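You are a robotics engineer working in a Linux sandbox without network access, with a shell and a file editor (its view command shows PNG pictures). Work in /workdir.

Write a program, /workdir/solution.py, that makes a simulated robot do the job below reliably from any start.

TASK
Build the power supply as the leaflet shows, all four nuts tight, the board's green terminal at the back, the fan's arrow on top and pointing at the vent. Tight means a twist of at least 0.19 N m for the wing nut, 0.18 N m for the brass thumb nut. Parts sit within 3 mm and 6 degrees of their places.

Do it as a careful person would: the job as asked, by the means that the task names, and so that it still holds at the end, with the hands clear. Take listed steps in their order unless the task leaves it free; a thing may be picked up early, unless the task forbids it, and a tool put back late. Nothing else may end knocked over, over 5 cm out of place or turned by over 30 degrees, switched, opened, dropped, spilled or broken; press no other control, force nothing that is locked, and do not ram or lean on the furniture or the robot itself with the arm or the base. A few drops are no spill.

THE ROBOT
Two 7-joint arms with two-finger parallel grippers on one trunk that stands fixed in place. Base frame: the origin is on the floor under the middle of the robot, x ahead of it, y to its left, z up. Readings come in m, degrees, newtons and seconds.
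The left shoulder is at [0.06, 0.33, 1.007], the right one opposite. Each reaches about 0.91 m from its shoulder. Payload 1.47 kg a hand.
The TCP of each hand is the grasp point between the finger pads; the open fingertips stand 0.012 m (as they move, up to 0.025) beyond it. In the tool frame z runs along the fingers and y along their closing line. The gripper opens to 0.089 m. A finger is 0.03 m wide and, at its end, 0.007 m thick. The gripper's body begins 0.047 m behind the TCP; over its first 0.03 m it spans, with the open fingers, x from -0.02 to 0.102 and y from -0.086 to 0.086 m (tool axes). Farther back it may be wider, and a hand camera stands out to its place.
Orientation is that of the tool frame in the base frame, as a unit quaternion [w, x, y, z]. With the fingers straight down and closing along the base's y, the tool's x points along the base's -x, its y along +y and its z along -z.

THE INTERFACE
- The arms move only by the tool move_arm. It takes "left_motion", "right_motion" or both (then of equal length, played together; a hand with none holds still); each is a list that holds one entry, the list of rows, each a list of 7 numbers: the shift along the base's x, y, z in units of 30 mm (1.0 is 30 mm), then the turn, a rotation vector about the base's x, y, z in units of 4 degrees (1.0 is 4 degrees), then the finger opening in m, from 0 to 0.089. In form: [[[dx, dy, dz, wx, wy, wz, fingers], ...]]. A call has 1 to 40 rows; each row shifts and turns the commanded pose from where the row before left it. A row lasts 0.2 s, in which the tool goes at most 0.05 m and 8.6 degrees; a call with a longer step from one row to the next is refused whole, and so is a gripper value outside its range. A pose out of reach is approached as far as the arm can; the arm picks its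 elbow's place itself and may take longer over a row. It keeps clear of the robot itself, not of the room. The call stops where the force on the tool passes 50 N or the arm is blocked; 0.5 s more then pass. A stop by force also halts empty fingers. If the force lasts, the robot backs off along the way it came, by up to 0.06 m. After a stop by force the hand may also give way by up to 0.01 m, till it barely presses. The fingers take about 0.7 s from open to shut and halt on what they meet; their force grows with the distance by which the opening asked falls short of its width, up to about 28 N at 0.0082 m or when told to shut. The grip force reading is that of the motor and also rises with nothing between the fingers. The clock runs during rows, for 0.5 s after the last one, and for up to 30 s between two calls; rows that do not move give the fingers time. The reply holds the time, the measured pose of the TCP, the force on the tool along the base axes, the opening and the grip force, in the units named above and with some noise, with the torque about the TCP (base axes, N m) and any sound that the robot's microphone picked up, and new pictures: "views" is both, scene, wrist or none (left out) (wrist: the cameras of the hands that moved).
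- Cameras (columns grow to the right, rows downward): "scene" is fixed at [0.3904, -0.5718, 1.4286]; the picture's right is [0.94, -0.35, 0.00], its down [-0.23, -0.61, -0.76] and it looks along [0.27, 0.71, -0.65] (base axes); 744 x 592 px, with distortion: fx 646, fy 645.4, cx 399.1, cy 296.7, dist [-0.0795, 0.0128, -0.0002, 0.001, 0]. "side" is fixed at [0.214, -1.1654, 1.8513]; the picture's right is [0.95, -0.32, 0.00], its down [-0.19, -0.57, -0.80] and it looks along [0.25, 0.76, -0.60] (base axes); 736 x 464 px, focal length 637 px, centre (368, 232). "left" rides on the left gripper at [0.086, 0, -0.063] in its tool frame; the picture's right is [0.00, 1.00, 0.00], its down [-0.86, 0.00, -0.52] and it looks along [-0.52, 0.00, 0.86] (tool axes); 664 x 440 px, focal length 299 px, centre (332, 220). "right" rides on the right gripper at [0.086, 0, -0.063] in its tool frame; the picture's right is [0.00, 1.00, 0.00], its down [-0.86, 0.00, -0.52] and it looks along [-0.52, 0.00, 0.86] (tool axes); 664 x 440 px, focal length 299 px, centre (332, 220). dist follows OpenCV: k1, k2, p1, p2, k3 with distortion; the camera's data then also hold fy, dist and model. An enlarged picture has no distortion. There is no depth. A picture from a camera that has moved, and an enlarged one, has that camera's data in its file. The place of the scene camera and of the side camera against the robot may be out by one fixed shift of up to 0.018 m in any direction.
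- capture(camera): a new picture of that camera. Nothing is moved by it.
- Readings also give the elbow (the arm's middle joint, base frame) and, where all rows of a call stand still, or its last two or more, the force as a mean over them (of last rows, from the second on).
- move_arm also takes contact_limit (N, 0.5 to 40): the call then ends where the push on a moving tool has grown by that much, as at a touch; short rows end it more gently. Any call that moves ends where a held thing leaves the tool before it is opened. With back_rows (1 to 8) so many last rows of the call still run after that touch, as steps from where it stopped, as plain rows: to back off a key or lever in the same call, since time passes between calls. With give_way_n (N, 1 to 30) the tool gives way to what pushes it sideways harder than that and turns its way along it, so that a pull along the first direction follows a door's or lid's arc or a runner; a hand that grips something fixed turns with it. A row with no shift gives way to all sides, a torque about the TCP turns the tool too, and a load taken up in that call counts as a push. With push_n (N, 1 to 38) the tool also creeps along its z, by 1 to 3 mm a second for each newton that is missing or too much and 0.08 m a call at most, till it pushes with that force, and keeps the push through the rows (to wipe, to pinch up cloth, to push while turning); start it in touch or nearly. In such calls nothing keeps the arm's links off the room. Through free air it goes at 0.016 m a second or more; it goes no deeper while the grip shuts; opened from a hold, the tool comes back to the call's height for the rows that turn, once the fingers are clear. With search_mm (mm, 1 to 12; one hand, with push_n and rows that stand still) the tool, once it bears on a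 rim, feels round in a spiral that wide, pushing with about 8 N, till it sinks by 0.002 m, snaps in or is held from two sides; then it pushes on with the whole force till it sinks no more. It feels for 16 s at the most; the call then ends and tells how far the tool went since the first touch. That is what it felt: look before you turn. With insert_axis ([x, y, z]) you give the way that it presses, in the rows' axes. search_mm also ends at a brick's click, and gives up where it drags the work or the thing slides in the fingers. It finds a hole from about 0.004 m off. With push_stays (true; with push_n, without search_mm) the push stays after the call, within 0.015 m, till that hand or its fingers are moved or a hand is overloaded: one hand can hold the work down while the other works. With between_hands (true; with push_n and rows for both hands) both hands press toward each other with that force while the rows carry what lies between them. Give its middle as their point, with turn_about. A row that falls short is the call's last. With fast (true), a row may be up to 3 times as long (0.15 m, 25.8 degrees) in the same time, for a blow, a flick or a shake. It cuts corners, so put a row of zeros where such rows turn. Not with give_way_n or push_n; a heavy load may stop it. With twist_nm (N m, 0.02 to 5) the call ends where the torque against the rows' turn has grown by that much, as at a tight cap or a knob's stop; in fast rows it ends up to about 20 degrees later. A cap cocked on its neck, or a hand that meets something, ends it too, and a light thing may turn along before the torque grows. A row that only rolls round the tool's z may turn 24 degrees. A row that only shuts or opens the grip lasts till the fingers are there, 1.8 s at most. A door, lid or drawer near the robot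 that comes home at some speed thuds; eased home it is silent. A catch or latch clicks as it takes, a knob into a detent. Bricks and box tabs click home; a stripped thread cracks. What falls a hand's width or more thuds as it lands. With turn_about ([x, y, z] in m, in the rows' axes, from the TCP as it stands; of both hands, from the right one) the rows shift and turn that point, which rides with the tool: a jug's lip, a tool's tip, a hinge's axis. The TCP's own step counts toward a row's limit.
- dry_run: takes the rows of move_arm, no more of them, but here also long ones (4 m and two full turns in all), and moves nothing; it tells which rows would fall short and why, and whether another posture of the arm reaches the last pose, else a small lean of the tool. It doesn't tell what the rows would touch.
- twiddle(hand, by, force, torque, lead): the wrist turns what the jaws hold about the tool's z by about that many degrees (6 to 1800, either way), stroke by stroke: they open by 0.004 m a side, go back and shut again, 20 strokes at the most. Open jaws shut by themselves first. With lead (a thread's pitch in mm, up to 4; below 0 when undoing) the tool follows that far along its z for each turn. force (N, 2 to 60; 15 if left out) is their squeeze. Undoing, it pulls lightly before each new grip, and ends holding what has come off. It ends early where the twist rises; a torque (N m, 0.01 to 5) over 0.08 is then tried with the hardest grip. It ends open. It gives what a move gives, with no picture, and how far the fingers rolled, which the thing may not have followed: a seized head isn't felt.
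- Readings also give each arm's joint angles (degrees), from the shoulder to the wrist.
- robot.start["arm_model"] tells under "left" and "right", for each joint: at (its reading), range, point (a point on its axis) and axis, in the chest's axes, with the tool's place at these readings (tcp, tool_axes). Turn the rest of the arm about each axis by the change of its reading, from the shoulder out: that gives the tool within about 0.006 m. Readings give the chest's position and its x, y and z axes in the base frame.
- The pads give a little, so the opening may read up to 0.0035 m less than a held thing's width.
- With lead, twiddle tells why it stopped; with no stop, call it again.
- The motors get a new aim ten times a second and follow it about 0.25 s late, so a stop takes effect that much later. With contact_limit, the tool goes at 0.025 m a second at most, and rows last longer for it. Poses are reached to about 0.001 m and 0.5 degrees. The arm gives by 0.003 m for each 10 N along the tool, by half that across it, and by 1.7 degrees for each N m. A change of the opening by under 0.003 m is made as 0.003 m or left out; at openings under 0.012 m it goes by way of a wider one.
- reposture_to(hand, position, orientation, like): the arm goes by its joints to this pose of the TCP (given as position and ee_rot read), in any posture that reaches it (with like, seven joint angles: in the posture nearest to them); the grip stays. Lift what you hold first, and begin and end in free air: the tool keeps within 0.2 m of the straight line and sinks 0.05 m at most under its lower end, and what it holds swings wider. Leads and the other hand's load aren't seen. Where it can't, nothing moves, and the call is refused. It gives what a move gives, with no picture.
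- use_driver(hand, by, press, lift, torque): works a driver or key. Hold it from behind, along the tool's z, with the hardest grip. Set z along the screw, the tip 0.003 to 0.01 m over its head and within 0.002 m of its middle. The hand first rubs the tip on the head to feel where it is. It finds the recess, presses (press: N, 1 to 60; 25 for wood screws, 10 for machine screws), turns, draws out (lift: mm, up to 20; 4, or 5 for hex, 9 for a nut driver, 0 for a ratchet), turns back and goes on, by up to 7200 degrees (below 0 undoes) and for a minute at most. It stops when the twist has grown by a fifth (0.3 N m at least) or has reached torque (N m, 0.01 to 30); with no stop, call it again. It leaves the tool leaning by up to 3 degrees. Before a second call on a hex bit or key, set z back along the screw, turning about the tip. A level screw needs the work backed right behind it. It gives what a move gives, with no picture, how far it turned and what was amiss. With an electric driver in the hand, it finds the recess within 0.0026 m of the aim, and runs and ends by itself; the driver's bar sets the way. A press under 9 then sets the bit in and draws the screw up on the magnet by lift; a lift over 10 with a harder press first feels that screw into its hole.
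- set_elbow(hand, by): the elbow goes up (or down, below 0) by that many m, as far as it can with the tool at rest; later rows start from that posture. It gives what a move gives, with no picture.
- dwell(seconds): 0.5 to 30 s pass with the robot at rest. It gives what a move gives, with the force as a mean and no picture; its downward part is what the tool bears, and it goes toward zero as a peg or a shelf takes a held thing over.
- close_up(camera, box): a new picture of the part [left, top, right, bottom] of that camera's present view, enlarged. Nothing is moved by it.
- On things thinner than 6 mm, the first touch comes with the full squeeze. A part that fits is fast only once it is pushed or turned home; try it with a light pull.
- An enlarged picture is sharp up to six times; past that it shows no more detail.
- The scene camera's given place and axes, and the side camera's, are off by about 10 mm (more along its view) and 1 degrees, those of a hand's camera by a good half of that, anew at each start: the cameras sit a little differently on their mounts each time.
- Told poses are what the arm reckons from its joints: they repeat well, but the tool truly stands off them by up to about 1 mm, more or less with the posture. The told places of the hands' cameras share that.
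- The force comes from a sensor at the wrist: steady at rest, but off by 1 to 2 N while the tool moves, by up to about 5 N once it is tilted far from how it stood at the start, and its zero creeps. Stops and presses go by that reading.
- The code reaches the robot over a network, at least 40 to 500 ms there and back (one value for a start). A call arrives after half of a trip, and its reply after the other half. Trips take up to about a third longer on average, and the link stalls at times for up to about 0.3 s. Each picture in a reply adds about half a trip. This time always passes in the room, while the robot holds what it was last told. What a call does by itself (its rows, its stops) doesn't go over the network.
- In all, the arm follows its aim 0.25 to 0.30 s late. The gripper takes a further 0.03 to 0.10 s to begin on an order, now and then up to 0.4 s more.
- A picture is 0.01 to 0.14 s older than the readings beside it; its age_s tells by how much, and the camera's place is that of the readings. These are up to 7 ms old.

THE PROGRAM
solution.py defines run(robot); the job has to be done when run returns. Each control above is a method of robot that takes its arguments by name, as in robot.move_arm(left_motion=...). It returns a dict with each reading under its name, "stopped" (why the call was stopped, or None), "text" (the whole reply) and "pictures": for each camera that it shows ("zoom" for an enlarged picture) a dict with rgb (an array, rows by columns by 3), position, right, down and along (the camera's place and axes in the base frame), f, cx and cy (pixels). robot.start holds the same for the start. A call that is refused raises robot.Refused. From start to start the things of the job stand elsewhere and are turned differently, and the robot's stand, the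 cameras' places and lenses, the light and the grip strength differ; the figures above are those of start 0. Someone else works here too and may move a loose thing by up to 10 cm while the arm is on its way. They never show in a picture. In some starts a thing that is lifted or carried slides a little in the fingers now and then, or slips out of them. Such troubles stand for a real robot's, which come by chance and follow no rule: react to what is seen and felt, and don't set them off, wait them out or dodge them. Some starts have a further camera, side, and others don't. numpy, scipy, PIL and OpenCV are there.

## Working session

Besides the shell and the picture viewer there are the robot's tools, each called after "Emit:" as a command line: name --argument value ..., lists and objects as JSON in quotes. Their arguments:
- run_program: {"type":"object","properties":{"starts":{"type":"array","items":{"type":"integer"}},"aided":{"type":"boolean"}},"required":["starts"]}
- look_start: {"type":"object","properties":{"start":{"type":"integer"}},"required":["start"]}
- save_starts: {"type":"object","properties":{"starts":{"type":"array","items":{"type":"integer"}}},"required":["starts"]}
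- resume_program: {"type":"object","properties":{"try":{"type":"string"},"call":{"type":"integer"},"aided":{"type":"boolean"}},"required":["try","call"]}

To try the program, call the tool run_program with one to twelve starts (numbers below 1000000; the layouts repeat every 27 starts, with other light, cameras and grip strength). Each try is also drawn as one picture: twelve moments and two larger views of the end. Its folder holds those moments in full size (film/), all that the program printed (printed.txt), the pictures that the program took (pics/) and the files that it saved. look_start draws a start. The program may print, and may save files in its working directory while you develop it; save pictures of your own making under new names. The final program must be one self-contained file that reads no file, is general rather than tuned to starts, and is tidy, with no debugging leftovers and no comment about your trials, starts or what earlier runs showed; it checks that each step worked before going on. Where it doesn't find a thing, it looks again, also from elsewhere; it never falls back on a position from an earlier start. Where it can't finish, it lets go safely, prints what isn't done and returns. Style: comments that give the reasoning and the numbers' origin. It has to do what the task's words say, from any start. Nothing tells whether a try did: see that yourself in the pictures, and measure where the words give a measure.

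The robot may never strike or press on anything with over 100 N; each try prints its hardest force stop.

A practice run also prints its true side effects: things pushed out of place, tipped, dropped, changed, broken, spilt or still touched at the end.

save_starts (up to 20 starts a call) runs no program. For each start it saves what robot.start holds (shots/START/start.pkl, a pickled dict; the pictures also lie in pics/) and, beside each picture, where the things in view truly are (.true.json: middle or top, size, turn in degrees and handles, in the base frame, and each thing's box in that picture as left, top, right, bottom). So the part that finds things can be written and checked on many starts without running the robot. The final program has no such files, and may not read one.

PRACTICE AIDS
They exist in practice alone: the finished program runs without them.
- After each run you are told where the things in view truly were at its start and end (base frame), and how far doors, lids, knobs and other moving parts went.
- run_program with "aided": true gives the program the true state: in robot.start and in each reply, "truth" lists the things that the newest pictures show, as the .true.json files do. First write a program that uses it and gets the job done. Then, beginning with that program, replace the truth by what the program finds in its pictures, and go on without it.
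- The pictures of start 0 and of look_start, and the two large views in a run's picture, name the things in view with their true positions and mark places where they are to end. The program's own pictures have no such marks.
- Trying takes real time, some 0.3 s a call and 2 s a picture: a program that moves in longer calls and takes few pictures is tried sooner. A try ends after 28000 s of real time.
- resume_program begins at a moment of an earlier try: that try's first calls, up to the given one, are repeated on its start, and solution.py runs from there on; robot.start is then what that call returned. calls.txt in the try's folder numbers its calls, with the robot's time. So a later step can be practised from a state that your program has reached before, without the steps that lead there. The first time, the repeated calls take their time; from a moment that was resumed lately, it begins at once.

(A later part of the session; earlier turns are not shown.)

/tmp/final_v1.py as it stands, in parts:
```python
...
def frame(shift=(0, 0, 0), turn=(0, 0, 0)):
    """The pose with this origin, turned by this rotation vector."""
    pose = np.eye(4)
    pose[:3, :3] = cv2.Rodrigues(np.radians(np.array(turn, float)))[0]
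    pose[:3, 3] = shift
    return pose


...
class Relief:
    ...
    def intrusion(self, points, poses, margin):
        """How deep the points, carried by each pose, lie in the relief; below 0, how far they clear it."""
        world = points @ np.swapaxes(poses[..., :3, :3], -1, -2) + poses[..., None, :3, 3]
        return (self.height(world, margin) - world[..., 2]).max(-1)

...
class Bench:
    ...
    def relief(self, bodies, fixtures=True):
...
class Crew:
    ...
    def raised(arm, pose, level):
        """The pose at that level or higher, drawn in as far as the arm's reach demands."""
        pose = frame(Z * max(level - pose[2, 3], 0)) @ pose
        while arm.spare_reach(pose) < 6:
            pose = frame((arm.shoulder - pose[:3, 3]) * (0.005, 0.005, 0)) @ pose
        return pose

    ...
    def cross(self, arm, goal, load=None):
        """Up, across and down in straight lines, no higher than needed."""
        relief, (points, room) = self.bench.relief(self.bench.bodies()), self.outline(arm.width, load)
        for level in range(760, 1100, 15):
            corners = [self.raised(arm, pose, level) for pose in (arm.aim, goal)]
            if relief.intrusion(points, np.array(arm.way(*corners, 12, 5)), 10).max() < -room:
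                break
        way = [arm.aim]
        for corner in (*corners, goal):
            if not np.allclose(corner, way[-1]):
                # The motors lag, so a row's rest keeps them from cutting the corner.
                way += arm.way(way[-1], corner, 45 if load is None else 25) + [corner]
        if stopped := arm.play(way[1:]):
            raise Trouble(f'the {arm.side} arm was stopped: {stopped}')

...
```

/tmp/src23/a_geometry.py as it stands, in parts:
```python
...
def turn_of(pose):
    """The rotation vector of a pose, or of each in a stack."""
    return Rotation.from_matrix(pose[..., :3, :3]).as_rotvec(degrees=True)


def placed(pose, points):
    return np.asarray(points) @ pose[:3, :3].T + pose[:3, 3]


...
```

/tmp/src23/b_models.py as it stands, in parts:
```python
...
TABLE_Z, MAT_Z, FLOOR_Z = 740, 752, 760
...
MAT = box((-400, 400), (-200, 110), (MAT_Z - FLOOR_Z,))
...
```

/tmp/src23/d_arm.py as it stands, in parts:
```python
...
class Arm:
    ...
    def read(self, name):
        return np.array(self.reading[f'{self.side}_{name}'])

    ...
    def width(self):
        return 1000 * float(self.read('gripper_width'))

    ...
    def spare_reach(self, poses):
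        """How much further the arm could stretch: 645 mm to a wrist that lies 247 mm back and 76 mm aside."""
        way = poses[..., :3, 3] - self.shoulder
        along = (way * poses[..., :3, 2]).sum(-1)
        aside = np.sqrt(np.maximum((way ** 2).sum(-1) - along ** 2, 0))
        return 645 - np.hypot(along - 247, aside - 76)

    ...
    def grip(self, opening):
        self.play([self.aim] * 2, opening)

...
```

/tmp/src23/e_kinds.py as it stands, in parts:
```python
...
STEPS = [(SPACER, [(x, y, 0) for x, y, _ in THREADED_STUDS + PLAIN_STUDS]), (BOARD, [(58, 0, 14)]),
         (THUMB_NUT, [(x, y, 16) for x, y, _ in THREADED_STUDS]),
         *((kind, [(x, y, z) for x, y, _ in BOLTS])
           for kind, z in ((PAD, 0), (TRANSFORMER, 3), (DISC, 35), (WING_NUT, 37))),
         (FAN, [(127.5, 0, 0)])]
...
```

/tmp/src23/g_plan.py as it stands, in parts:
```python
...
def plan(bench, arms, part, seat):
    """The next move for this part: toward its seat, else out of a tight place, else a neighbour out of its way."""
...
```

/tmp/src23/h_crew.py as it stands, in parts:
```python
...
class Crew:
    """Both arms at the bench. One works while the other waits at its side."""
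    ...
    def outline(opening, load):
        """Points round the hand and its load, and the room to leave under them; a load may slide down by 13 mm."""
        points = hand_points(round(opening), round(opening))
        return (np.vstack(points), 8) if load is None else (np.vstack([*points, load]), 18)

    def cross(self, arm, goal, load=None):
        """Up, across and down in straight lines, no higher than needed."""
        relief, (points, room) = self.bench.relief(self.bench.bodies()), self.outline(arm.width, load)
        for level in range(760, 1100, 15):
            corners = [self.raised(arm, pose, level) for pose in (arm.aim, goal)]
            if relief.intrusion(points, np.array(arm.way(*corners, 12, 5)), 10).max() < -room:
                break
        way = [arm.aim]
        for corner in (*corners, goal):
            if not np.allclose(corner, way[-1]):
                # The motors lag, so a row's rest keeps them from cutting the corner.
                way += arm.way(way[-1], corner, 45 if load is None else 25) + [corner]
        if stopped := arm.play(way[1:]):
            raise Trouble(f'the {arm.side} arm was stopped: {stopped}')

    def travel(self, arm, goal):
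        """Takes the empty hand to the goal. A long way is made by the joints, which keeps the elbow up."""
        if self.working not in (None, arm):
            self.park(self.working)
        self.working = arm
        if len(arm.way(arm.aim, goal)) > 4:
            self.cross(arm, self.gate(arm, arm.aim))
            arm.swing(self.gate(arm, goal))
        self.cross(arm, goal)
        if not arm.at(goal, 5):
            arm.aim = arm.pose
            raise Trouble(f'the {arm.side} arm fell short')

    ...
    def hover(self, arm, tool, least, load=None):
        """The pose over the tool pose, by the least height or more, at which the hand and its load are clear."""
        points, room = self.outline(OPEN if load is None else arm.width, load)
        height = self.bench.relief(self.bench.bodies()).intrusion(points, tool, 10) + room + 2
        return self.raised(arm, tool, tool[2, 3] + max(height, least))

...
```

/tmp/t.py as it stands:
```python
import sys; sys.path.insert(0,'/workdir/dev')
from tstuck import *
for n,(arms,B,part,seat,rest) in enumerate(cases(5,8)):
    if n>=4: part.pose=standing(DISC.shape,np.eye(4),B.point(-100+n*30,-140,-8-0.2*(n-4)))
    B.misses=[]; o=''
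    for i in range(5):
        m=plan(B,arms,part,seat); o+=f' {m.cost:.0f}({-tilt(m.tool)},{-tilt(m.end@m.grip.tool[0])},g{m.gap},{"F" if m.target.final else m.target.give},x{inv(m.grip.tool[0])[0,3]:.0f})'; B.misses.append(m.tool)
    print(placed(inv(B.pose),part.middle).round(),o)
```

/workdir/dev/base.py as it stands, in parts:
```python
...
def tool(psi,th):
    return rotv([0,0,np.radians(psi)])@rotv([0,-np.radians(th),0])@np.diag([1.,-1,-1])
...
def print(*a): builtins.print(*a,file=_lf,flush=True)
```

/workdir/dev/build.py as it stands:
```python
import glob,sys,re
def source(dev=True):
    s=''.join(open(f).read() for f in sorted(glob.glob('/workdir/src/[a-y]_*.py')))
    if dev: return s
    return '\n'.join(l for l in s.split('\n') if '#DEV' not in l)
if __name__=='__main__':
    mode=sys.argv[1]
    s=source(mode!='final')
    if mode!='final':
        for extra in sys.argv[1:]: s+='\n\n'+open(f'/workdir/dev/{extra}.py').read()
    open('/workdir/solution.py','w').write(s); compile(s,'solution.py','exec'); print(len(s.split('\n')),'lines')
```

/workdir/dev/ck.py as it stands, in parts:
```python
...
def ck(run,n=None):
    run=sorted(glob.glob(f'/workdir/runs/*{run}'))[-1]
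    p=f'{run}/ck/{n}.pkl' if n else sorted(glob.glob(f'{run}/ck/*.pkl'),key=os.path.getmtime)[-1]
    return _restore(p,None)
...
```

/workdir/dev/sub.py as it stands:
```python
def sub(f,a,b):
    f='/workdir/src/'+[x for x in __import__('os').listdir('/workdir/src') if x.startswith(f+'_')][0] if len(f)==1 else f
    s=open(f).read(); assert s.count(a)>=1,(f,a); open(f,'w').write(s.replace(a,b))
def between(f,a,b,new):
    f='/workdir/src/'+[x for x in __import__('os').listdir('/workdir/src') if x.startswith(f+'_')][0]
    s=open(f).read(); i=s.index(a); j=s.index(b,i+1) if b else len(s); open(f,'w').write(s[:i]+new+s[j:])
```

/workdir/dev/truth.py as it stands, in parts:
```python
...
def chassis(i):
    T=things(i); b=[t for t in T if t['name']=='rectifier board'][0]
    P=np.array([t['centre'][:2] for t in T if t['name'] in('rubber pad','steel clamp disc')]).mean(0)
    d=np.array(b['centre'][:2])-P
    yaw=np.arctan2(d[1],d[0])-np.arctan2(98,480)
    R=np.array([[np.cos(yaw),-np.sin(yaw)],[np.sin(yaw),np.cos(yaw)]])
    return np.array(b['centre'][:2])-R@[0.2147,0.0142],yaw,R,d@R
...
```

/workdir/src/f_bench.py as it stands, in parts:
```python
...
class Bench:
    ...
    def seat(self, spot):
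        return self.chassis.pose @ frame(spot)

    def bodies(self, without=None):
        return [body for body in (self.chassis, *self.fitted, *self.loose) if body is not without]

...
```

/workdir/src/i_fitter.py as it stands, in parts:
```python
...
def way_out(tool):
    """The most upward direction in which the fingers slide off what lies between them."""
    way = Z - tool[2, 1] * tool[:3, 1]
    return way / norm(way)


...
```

View /tmp/sheet.png

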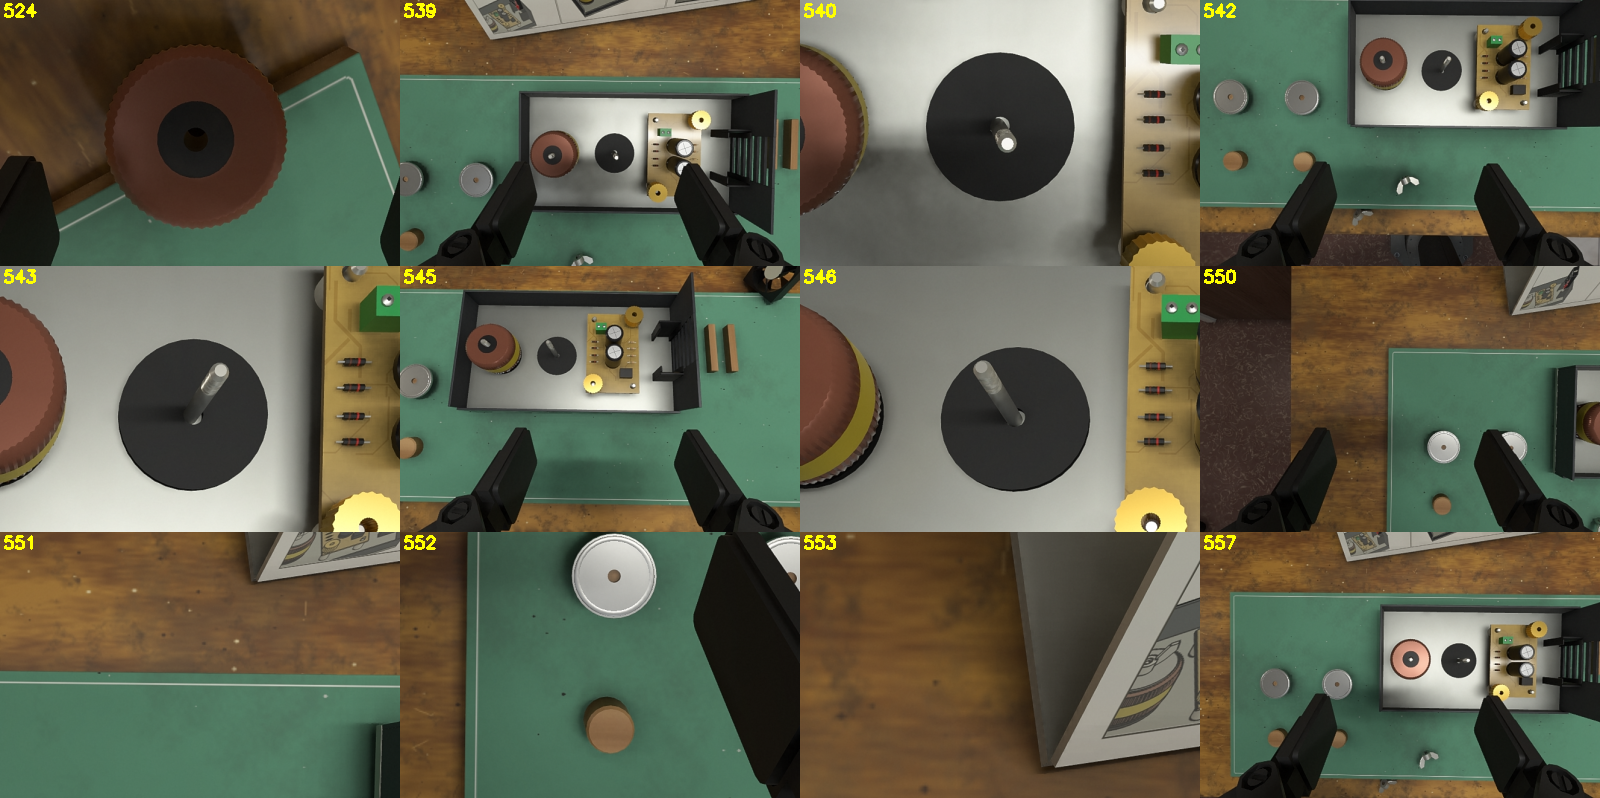

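```bash
cd /workdir && sed -n 440,492p runs/026_start1025/calls.txt | tr '\n' ';'; echo; cat dev/t.py; cat dev/l.py; for d in runs/02[0-3]_start*; do f=$(ls $d/*.txt | grep -v calls | grep -v printed); grep -H "TROUBLE.*transformer" $f $d/printed.txt | cut -c1-150; done; ls runs/023_start301; cat dev/stage1.py dev/b16.py | cut -c1-220
```

```text
440 723.1 s move_arm;441 724.3 s move_arm;442 725.4 s move_arm;443 726.5 s move_arm;444 726.6 s close_up;445 728.4 s move_arm;446 730.9 s reposture_to;447 733.3 s move_arm;448 733.4 s close_up;449 735.0 s move_arm;450 736.6 s move_arm;451 738.8 s move_arm;452 740.4 s move_arm;453 742.1 s move_arm;454 743.5 s move_arm;455 747.4 s move_arm;456 747.5 s close_up;457 747.8 s capture;458 750.2 s move_arm;459 751.8 s move_arm;460 752.8 s move_arm;461 753.8 s move_arm;462 754.8 s move_arm;463 761.6 s move_arm;464 762.8 s move_arm;465 763.9 s move_arm;466 765.0 s move_arm;467 766.1 s move_arm;468 766.2 s close_up;469 768.0 s move_arm;470 771.1 s reposture_to;471 772.9 s move_arm;472 772.9 s close_up;473 774.6 s move_arm;474 776.0 s move_arm;475 778.2 s move_arm;476 779.2 s move_arm;477 780.2 s move_arm;478 782.0 s move_arm;479 783.4 s move_arm;480 784.8 s move_arm;481 787.0 s move_arm;482 788.5 s move_arm;483 790.0 s move_arm;484 792.1 s reposture_to;485 794.1 s move_arm;486 794.2 s capture;487 794.9 s close_up;488 796.4 s move_arm;489 796.5 s capture;490 797.1 s close_up;491 798.6 s move_arm;492 798.7 s capture;
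import sys,glob,re
run=sorted(glob.glob(f'/workdir/runs/*{sys.argv[1]}'))[-1]
for r in sys.argv[2:]:
    a,b=map(int,r.split('-'))
    for l in open(run+'/trace.txt'):
        if a<=int(l.split()[0][1:])<=b:
            l=re.sub(r' +',' ',l).replace('[ ','[').replace(' ]',']').strip()
            l=re.sub(r' \[(-?\d+ ){6}-?\d+\]','',l).replace(' move',' ')
            print(l[:150])
import sys,glob,re
run=sorted(glob.glob(f'/workdir/runs/*{sys.argv[1]}'))[-1]
L=open(run+'/log.txt').read().split('\n')
a,b=(map(int,sys.argv[2].split('-')) if len(sys.argv)>2 else (0,1e9)); pat=sys.argv[3] if len(sys.argv)>3 else '.'
t=0
for l in L:
    m=re.match(r'\[(\d+)s',l); t=int(m.group(1)) if m else t
    if a<=t<=b and re.search(pat,l):
        l=re.sub(r' +',' ',l).replace('[ ','[').replace(' ]',']')
        l=re.sub(r'(?<=[\[ ])(-?\d+\.\d)\d(?=[^\[]*\])',r'\1',l)
        print(l[:170])
runs/022_start270/log.txt:[975s c598 p90] TROUBLE the transformer slipped out of the fingers
runs/023_start303/log.txt:[1012s c602 p104] TROUBLE the transformer slipped out of the fingers
calls.txt
ck
dbg
film
film.png
log.txt
pics
printed.txt
solution.py
trace.txt
_run=run
_ALL=list(STEPS)
def run(robot):
    global STEPS
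    STEPS=[_ALL[i] if isinstance(i,int) else (_ALL[i[0]][0],_ALL[i[0]][1][i[1]:i[1]+1]) for i in PARTS.get(START,range(8))]
    log('BEGIN',time.strftime('%H:%M:%S'))
    try: _run(Counted(robot))
    except Exception: log('CRASH',traceback.format_exc())
    usage()
PARTS={}
OVER=()
```

```bash
cd /workdir && rm -rf /tmp/src24 && cp -r src /tmp/src24 && cp /tmp/final_v1.py dev/final_v1.py && cat dev/ck.py && ls runs/023_start301/ck && cd dev && python - <<'EOF'
from sub import *
sub('h', '''        for level in range(760, 1100, 15):
            corners = [self.raised(arm, pose, level) for pose in (arm.aim, goal)]
            if relief.intrusion(points, np.array(arm.way(*corners, 12, 5)), 10).max() < -room:
                break
        way = [arm.aim]
        for corner in (*corners, goal):
''', '''        corners = [arm.aim]
        for level in range(760, 1100, 15):
            start, end = (self.raised(arm, pose, level) for pose in (corners[-1], goal))
            # What falls from high up may bounce and roll off the table, so a load stays low while the way is free.
            low = load is not None and start[2, 3] < end[2, 3] - 15
            stretch = np.array(arm.way(start, frame(low * Z * (start - end)[2, 3]) @ end, 12, 5))
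            clear = relief.intrusion(points, stretch, 10) < -room
            if clear.all() and not low:
                break
            if load is not None and clear.argmin() > 5:
                corners += [start, stretch[clear.argmin() - 3]]
        way = [arm.aim]
        for corner in (*corners, start, end, goal):
''')
EOF
```

```text
import sys; sys.path.insert(0,'/workdir/dev')
from lib import *
import lib
exec(open('/workdir/dev/debug.py').read().split('def _named')[1].split('START=')[0].join(['def _named','']),vars(lib))
lib._D=SimpleNamespace()
_restore=lib.restore; lib.checkpoint=lib.log
def ck(run,n=None):
    run=sorted(glob.glob(f'/workdir/runs/*{run}'))[-1]
    p=f'{run}/ck/{n}.pkl' if n else sorted(glob.glob(f'{run}/ck/*.pkl'),key=os.path.getmtime)[-1]
    return _restore(p,None)
def show(B,extra=()):
    m=B.relief(B.bodies()).maps[0]; im=cv2.applyColorMap(np.uint8(np.clip((m-735)*3,0,255)),cv2.COLORMAP_TURBO)
    R=B.relief([])
    for p in extra:
        for c in R.cells(np.atleast_2d(p)): cv2.circle(im,tuple(map(int,c)),1,(255,255,255),-1)
    cv2.imwrite('/tmp/m.png',im[::-1][250:750,200:1200])
def listing(B):
    for p in B.loose: print(p.kind.name,placed(inv(B.chassis.pose),p.middle).round(1),'tilt',round(angle_between(Z,p.pose[:3,2]),1),'yaw',round(azimuth((inv(B.chassis.pose)@p.pose)[:,0])),p.raised,round(getattr(p,'share',0),2))
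100.pkl
1200.pkl
158.pkl
187.pkl
210.pkl
248.pkl
331.pkl
468.pkl
569.pkl
594.pkl
618.pkl
641.pkl
666.pkl
693.pkl
74.pkl
745.pkl
932.pkl
```

```bash
cd /workdir/dev && cat > tlow.py <<'EOF'
from ck import *
import re,textwrap,time
src=open('/tmp/src24/h_crew.py').read()
ns=dict(vars(lib)); exec(textwrap.dedent(src[src.index('    def cross'):src.index('    def travel')]),ns); old=ns['cross']
res=[]; t0=time.time()
for run in sys.argv[1:]:
    d=sorted(glob.glob(f'/workdir/runs/*{run}'))[-1]
    for n in sorted(int(os.path.basename(p)[:-4]) for p in glob.glob(d+'/ck/*.pkl'))[:-1]:
        b=ck(run,n); B=b.bench
        todo=[(k,s) for k,ss in STEPS for s in ss][len(B.fitted):]
        if not todo: continue
        kind,spot=todo[0]
        parts=[p for p in B.loose if p.kind is kind]
        if not parts: continue
        part=parts[0]; part.certain=True
        m=plan(B,b.arms,part,B.seat(spot))
        if not m: continue
        B.loose.remove(m.part); arm=m.arm
        arm.reading=dict(arm.reading); arm.reading[f'{arm.side}_gripper_width']=m.grip.width[0]/1000
        load=placed(inv(m.grip.tool[0]),m.part.shape.points); R=B.relief(B.bodies()); pts,_=b.outline(arm.width,load)
        goal=b.hover(arm,m.end@m.grip.tool[0],12,load); row=[]
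        for f in (old,Crew.cross):
            arm.aim=frame(way_out(m.tool)*15)@m.tool; got=[arm.aim]; arm.play=lambda w:got.extend(w)
            c0=time.process_time(); f(b,arm,goal,load); cpu=time.process_time()-c0
            assert np.allclose(got[-1],goal)
            fine=[p for a,c in zip(got,got[1:]) if norm((a-c)[:2,3])>.5 for p in arm.way(a,c,4,2)] or [goal]
            W=np.array(got); out=[placed(p,load)[:,2].min()-MAT_Z for p in W if (abs(placed(inv(B.chassis.pose),placed(p,load).mean(0))[:2])>(140,70)).any()]
            row+=[len(W),np.mean(out),-R.intrusion(pts,np.array(fine),10).max(),norm(np.diff(W[:,:3,3],axis=0),axis=1).max(),norm(turn_of(W[1:]@inv(W[:-1])),axis=1).max(),arm.spare_reach(W).min(),cpu]
        res.append(row)
res=np.array(res); np.set_printoptions(precision=1,suppress=True)
print(len(res),'moves; columns: rows, fall height outside chassis, clearance, step, turn, spare reach, cpu')
for name,a in (('old',res[:,:7]),('new',res[:,7:])): print(name,'mean',np.nanmean(a,0),'min',np.nanmin(a,0),'max',np.nanmax(a,0))
EOF
(timeout 500 python tlow.py 023_start301 023_start323 023_start289 023_start310 > /tmp/a.txt 2>&1 &  timeout 500 python tlow.py 023_start303 023_start304 023_start315 023_start319 > /tmp/b.txt 2>&1; wait); tail -5 /tmp/a.txt; tail -5 /tmp/b.txt
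```

```text
62 moves; columns: rows, fall height outside chassis, clearance, step, turn, spare reach, cpu
old mean [18.7 60.  23.6 22.7  4.5 89.8  0. ] min [11.  22.1 17.8 13.3  0.   8.5  0. ] max [ 36.   88.3  32.7  25.    7.5 224.8   0. ]
new mean [22.3 50.3 21.5 22.3  4.4 90.5  0. ] min [12.  22.1 17.9 13.3  0.  10.7  0. ] max [ 39.   79.4  32.2  25.    7.5 224.8   0. ]
64 moves; columns: rows, fall height outside chassis, clearance, step, turn, spare reach, cpu
old mean [19.2 61.  23.5 23.   4.2 98.2  0. ] min [10.  21.3 17.5 12.8  0.   8.6  0. ] max [ 42.   92.5  33.   25.    7.9 314.8   0. ]
new mean [22.4 50.5 22.7 22.7  4.1 98.5  0. ] min [12.  21.3 17.5 12.8  0.   9.8  0. ] max [ 45.   79.   31.4  25.    7.9 317.2   0. ]
```

```bash
cd /workdir/dev && grep -n "^MAT\b\|^MAT =" ../src/*.py && python - <<'EOF'
s=open('tlow.py').read()
s=s.replace("            row+=[len(W),np.mean(out),", """            C=np.array([placed(inv(B.pose),placed(p,load).mean(0)) for p in W]); H=np.array([placed(p,load)[:,2].min()-MAT_Z for p in W])
            outside=(abs(C[:,:2])>(140,70)).any(1); edge=np.minimum(C[:,:2]-MAT[:,:2].min(0),MAT[:,:2].max(0)-C[:,:2]).min(1)
            row+=[len(W),(outside&(H>45)).sum(),(outside&(H>45)&(edge<50)).sum(),(~outside).sum(),0,0,0]; continue
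            row+=[len(W),np.mean(out),""").replace("fall height outside chassis, clearance, step, turn, spare reach, cpu","rows high outside chassis, rows high near mat edge, rows over chassis").replace(",'min',np.nanmin(a,0),'max',np.nanmax(a,0)","")
open('tlow2.py','w').write(s)
EOF
(timeout 500 python tlow2.py 023_start301 023_start323 023_start289 023_start310 > /tmp/a.txt 2>&1 &  timeout 500 python tlow2.py 023_start303 023_start304 023_start315 023_start319 > /tmp/b.txt 2>&1; wait); tail -3 /tmp/a.txt; tail -3 /tmp/b.txt
```

```text
../src/b_models.py:73:MAT = box((-400, 400), (-200, 110), (MAT_Z - FLOOR_Z,))
62 moves; columns: rows, rows high outside chassis, rows high near mat edge, rows over chassis
old mean [18.7  7.8  1.7  5.8  0.   0.   0. ]
new mean [22.3  7.2  0.5  6.3  0.   0.   0. ]
64 moves; columns: rows, rows high outside chassis, rows high near mat edge, rows over chassis
old mean [19.2  7.5  1.5  6.   0.   0.   0. ]
new mean [22.4  6.8  0.4  6.5  0.   0.   0. ]
```

```bash
cd /workdir && python dev/build.py final && awk 'length>120' solution.py; diff dev/final_v1.py solution.py; cp solution.py dev/final_v2.py
```

```text
2011 lines
1378a1379
>         corners = [arm.aim]
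1380,1381c1381,1386
<             corners = [self.raised(arm, pose, level) for pose in (arm.aim, goal)]
<             if relief.intrusion(points, np.array(arm.way(*corners, 12, 5)), 10).max() < -room:
---
>             start, end = (self.raised(arm, pose, level) for pose in (corners[-1], goal))
>             # What falls from high up may bounce and roll off the table, so a load stays low while the way is free.
>             low = load is not None and start[2, 3] < end[2, 3] - 15
>             stretch = np.array(arm.way(start, frame(low * Z * (start - end)[2, 3]) @ end, 12, 5))
>             clear = relief.intrusion(points, stretch, 10) < -room
>             if clear.all() and not low:
1382a1388,1389
>             if load is not None and clear.argmin() > 5:
>                 corners += [start, stretch[clear.argmin() - 3]]
1384c1391
<         for corner in (*corners, goal):
---
>         for corner in (*corners, start, end, goal):
```

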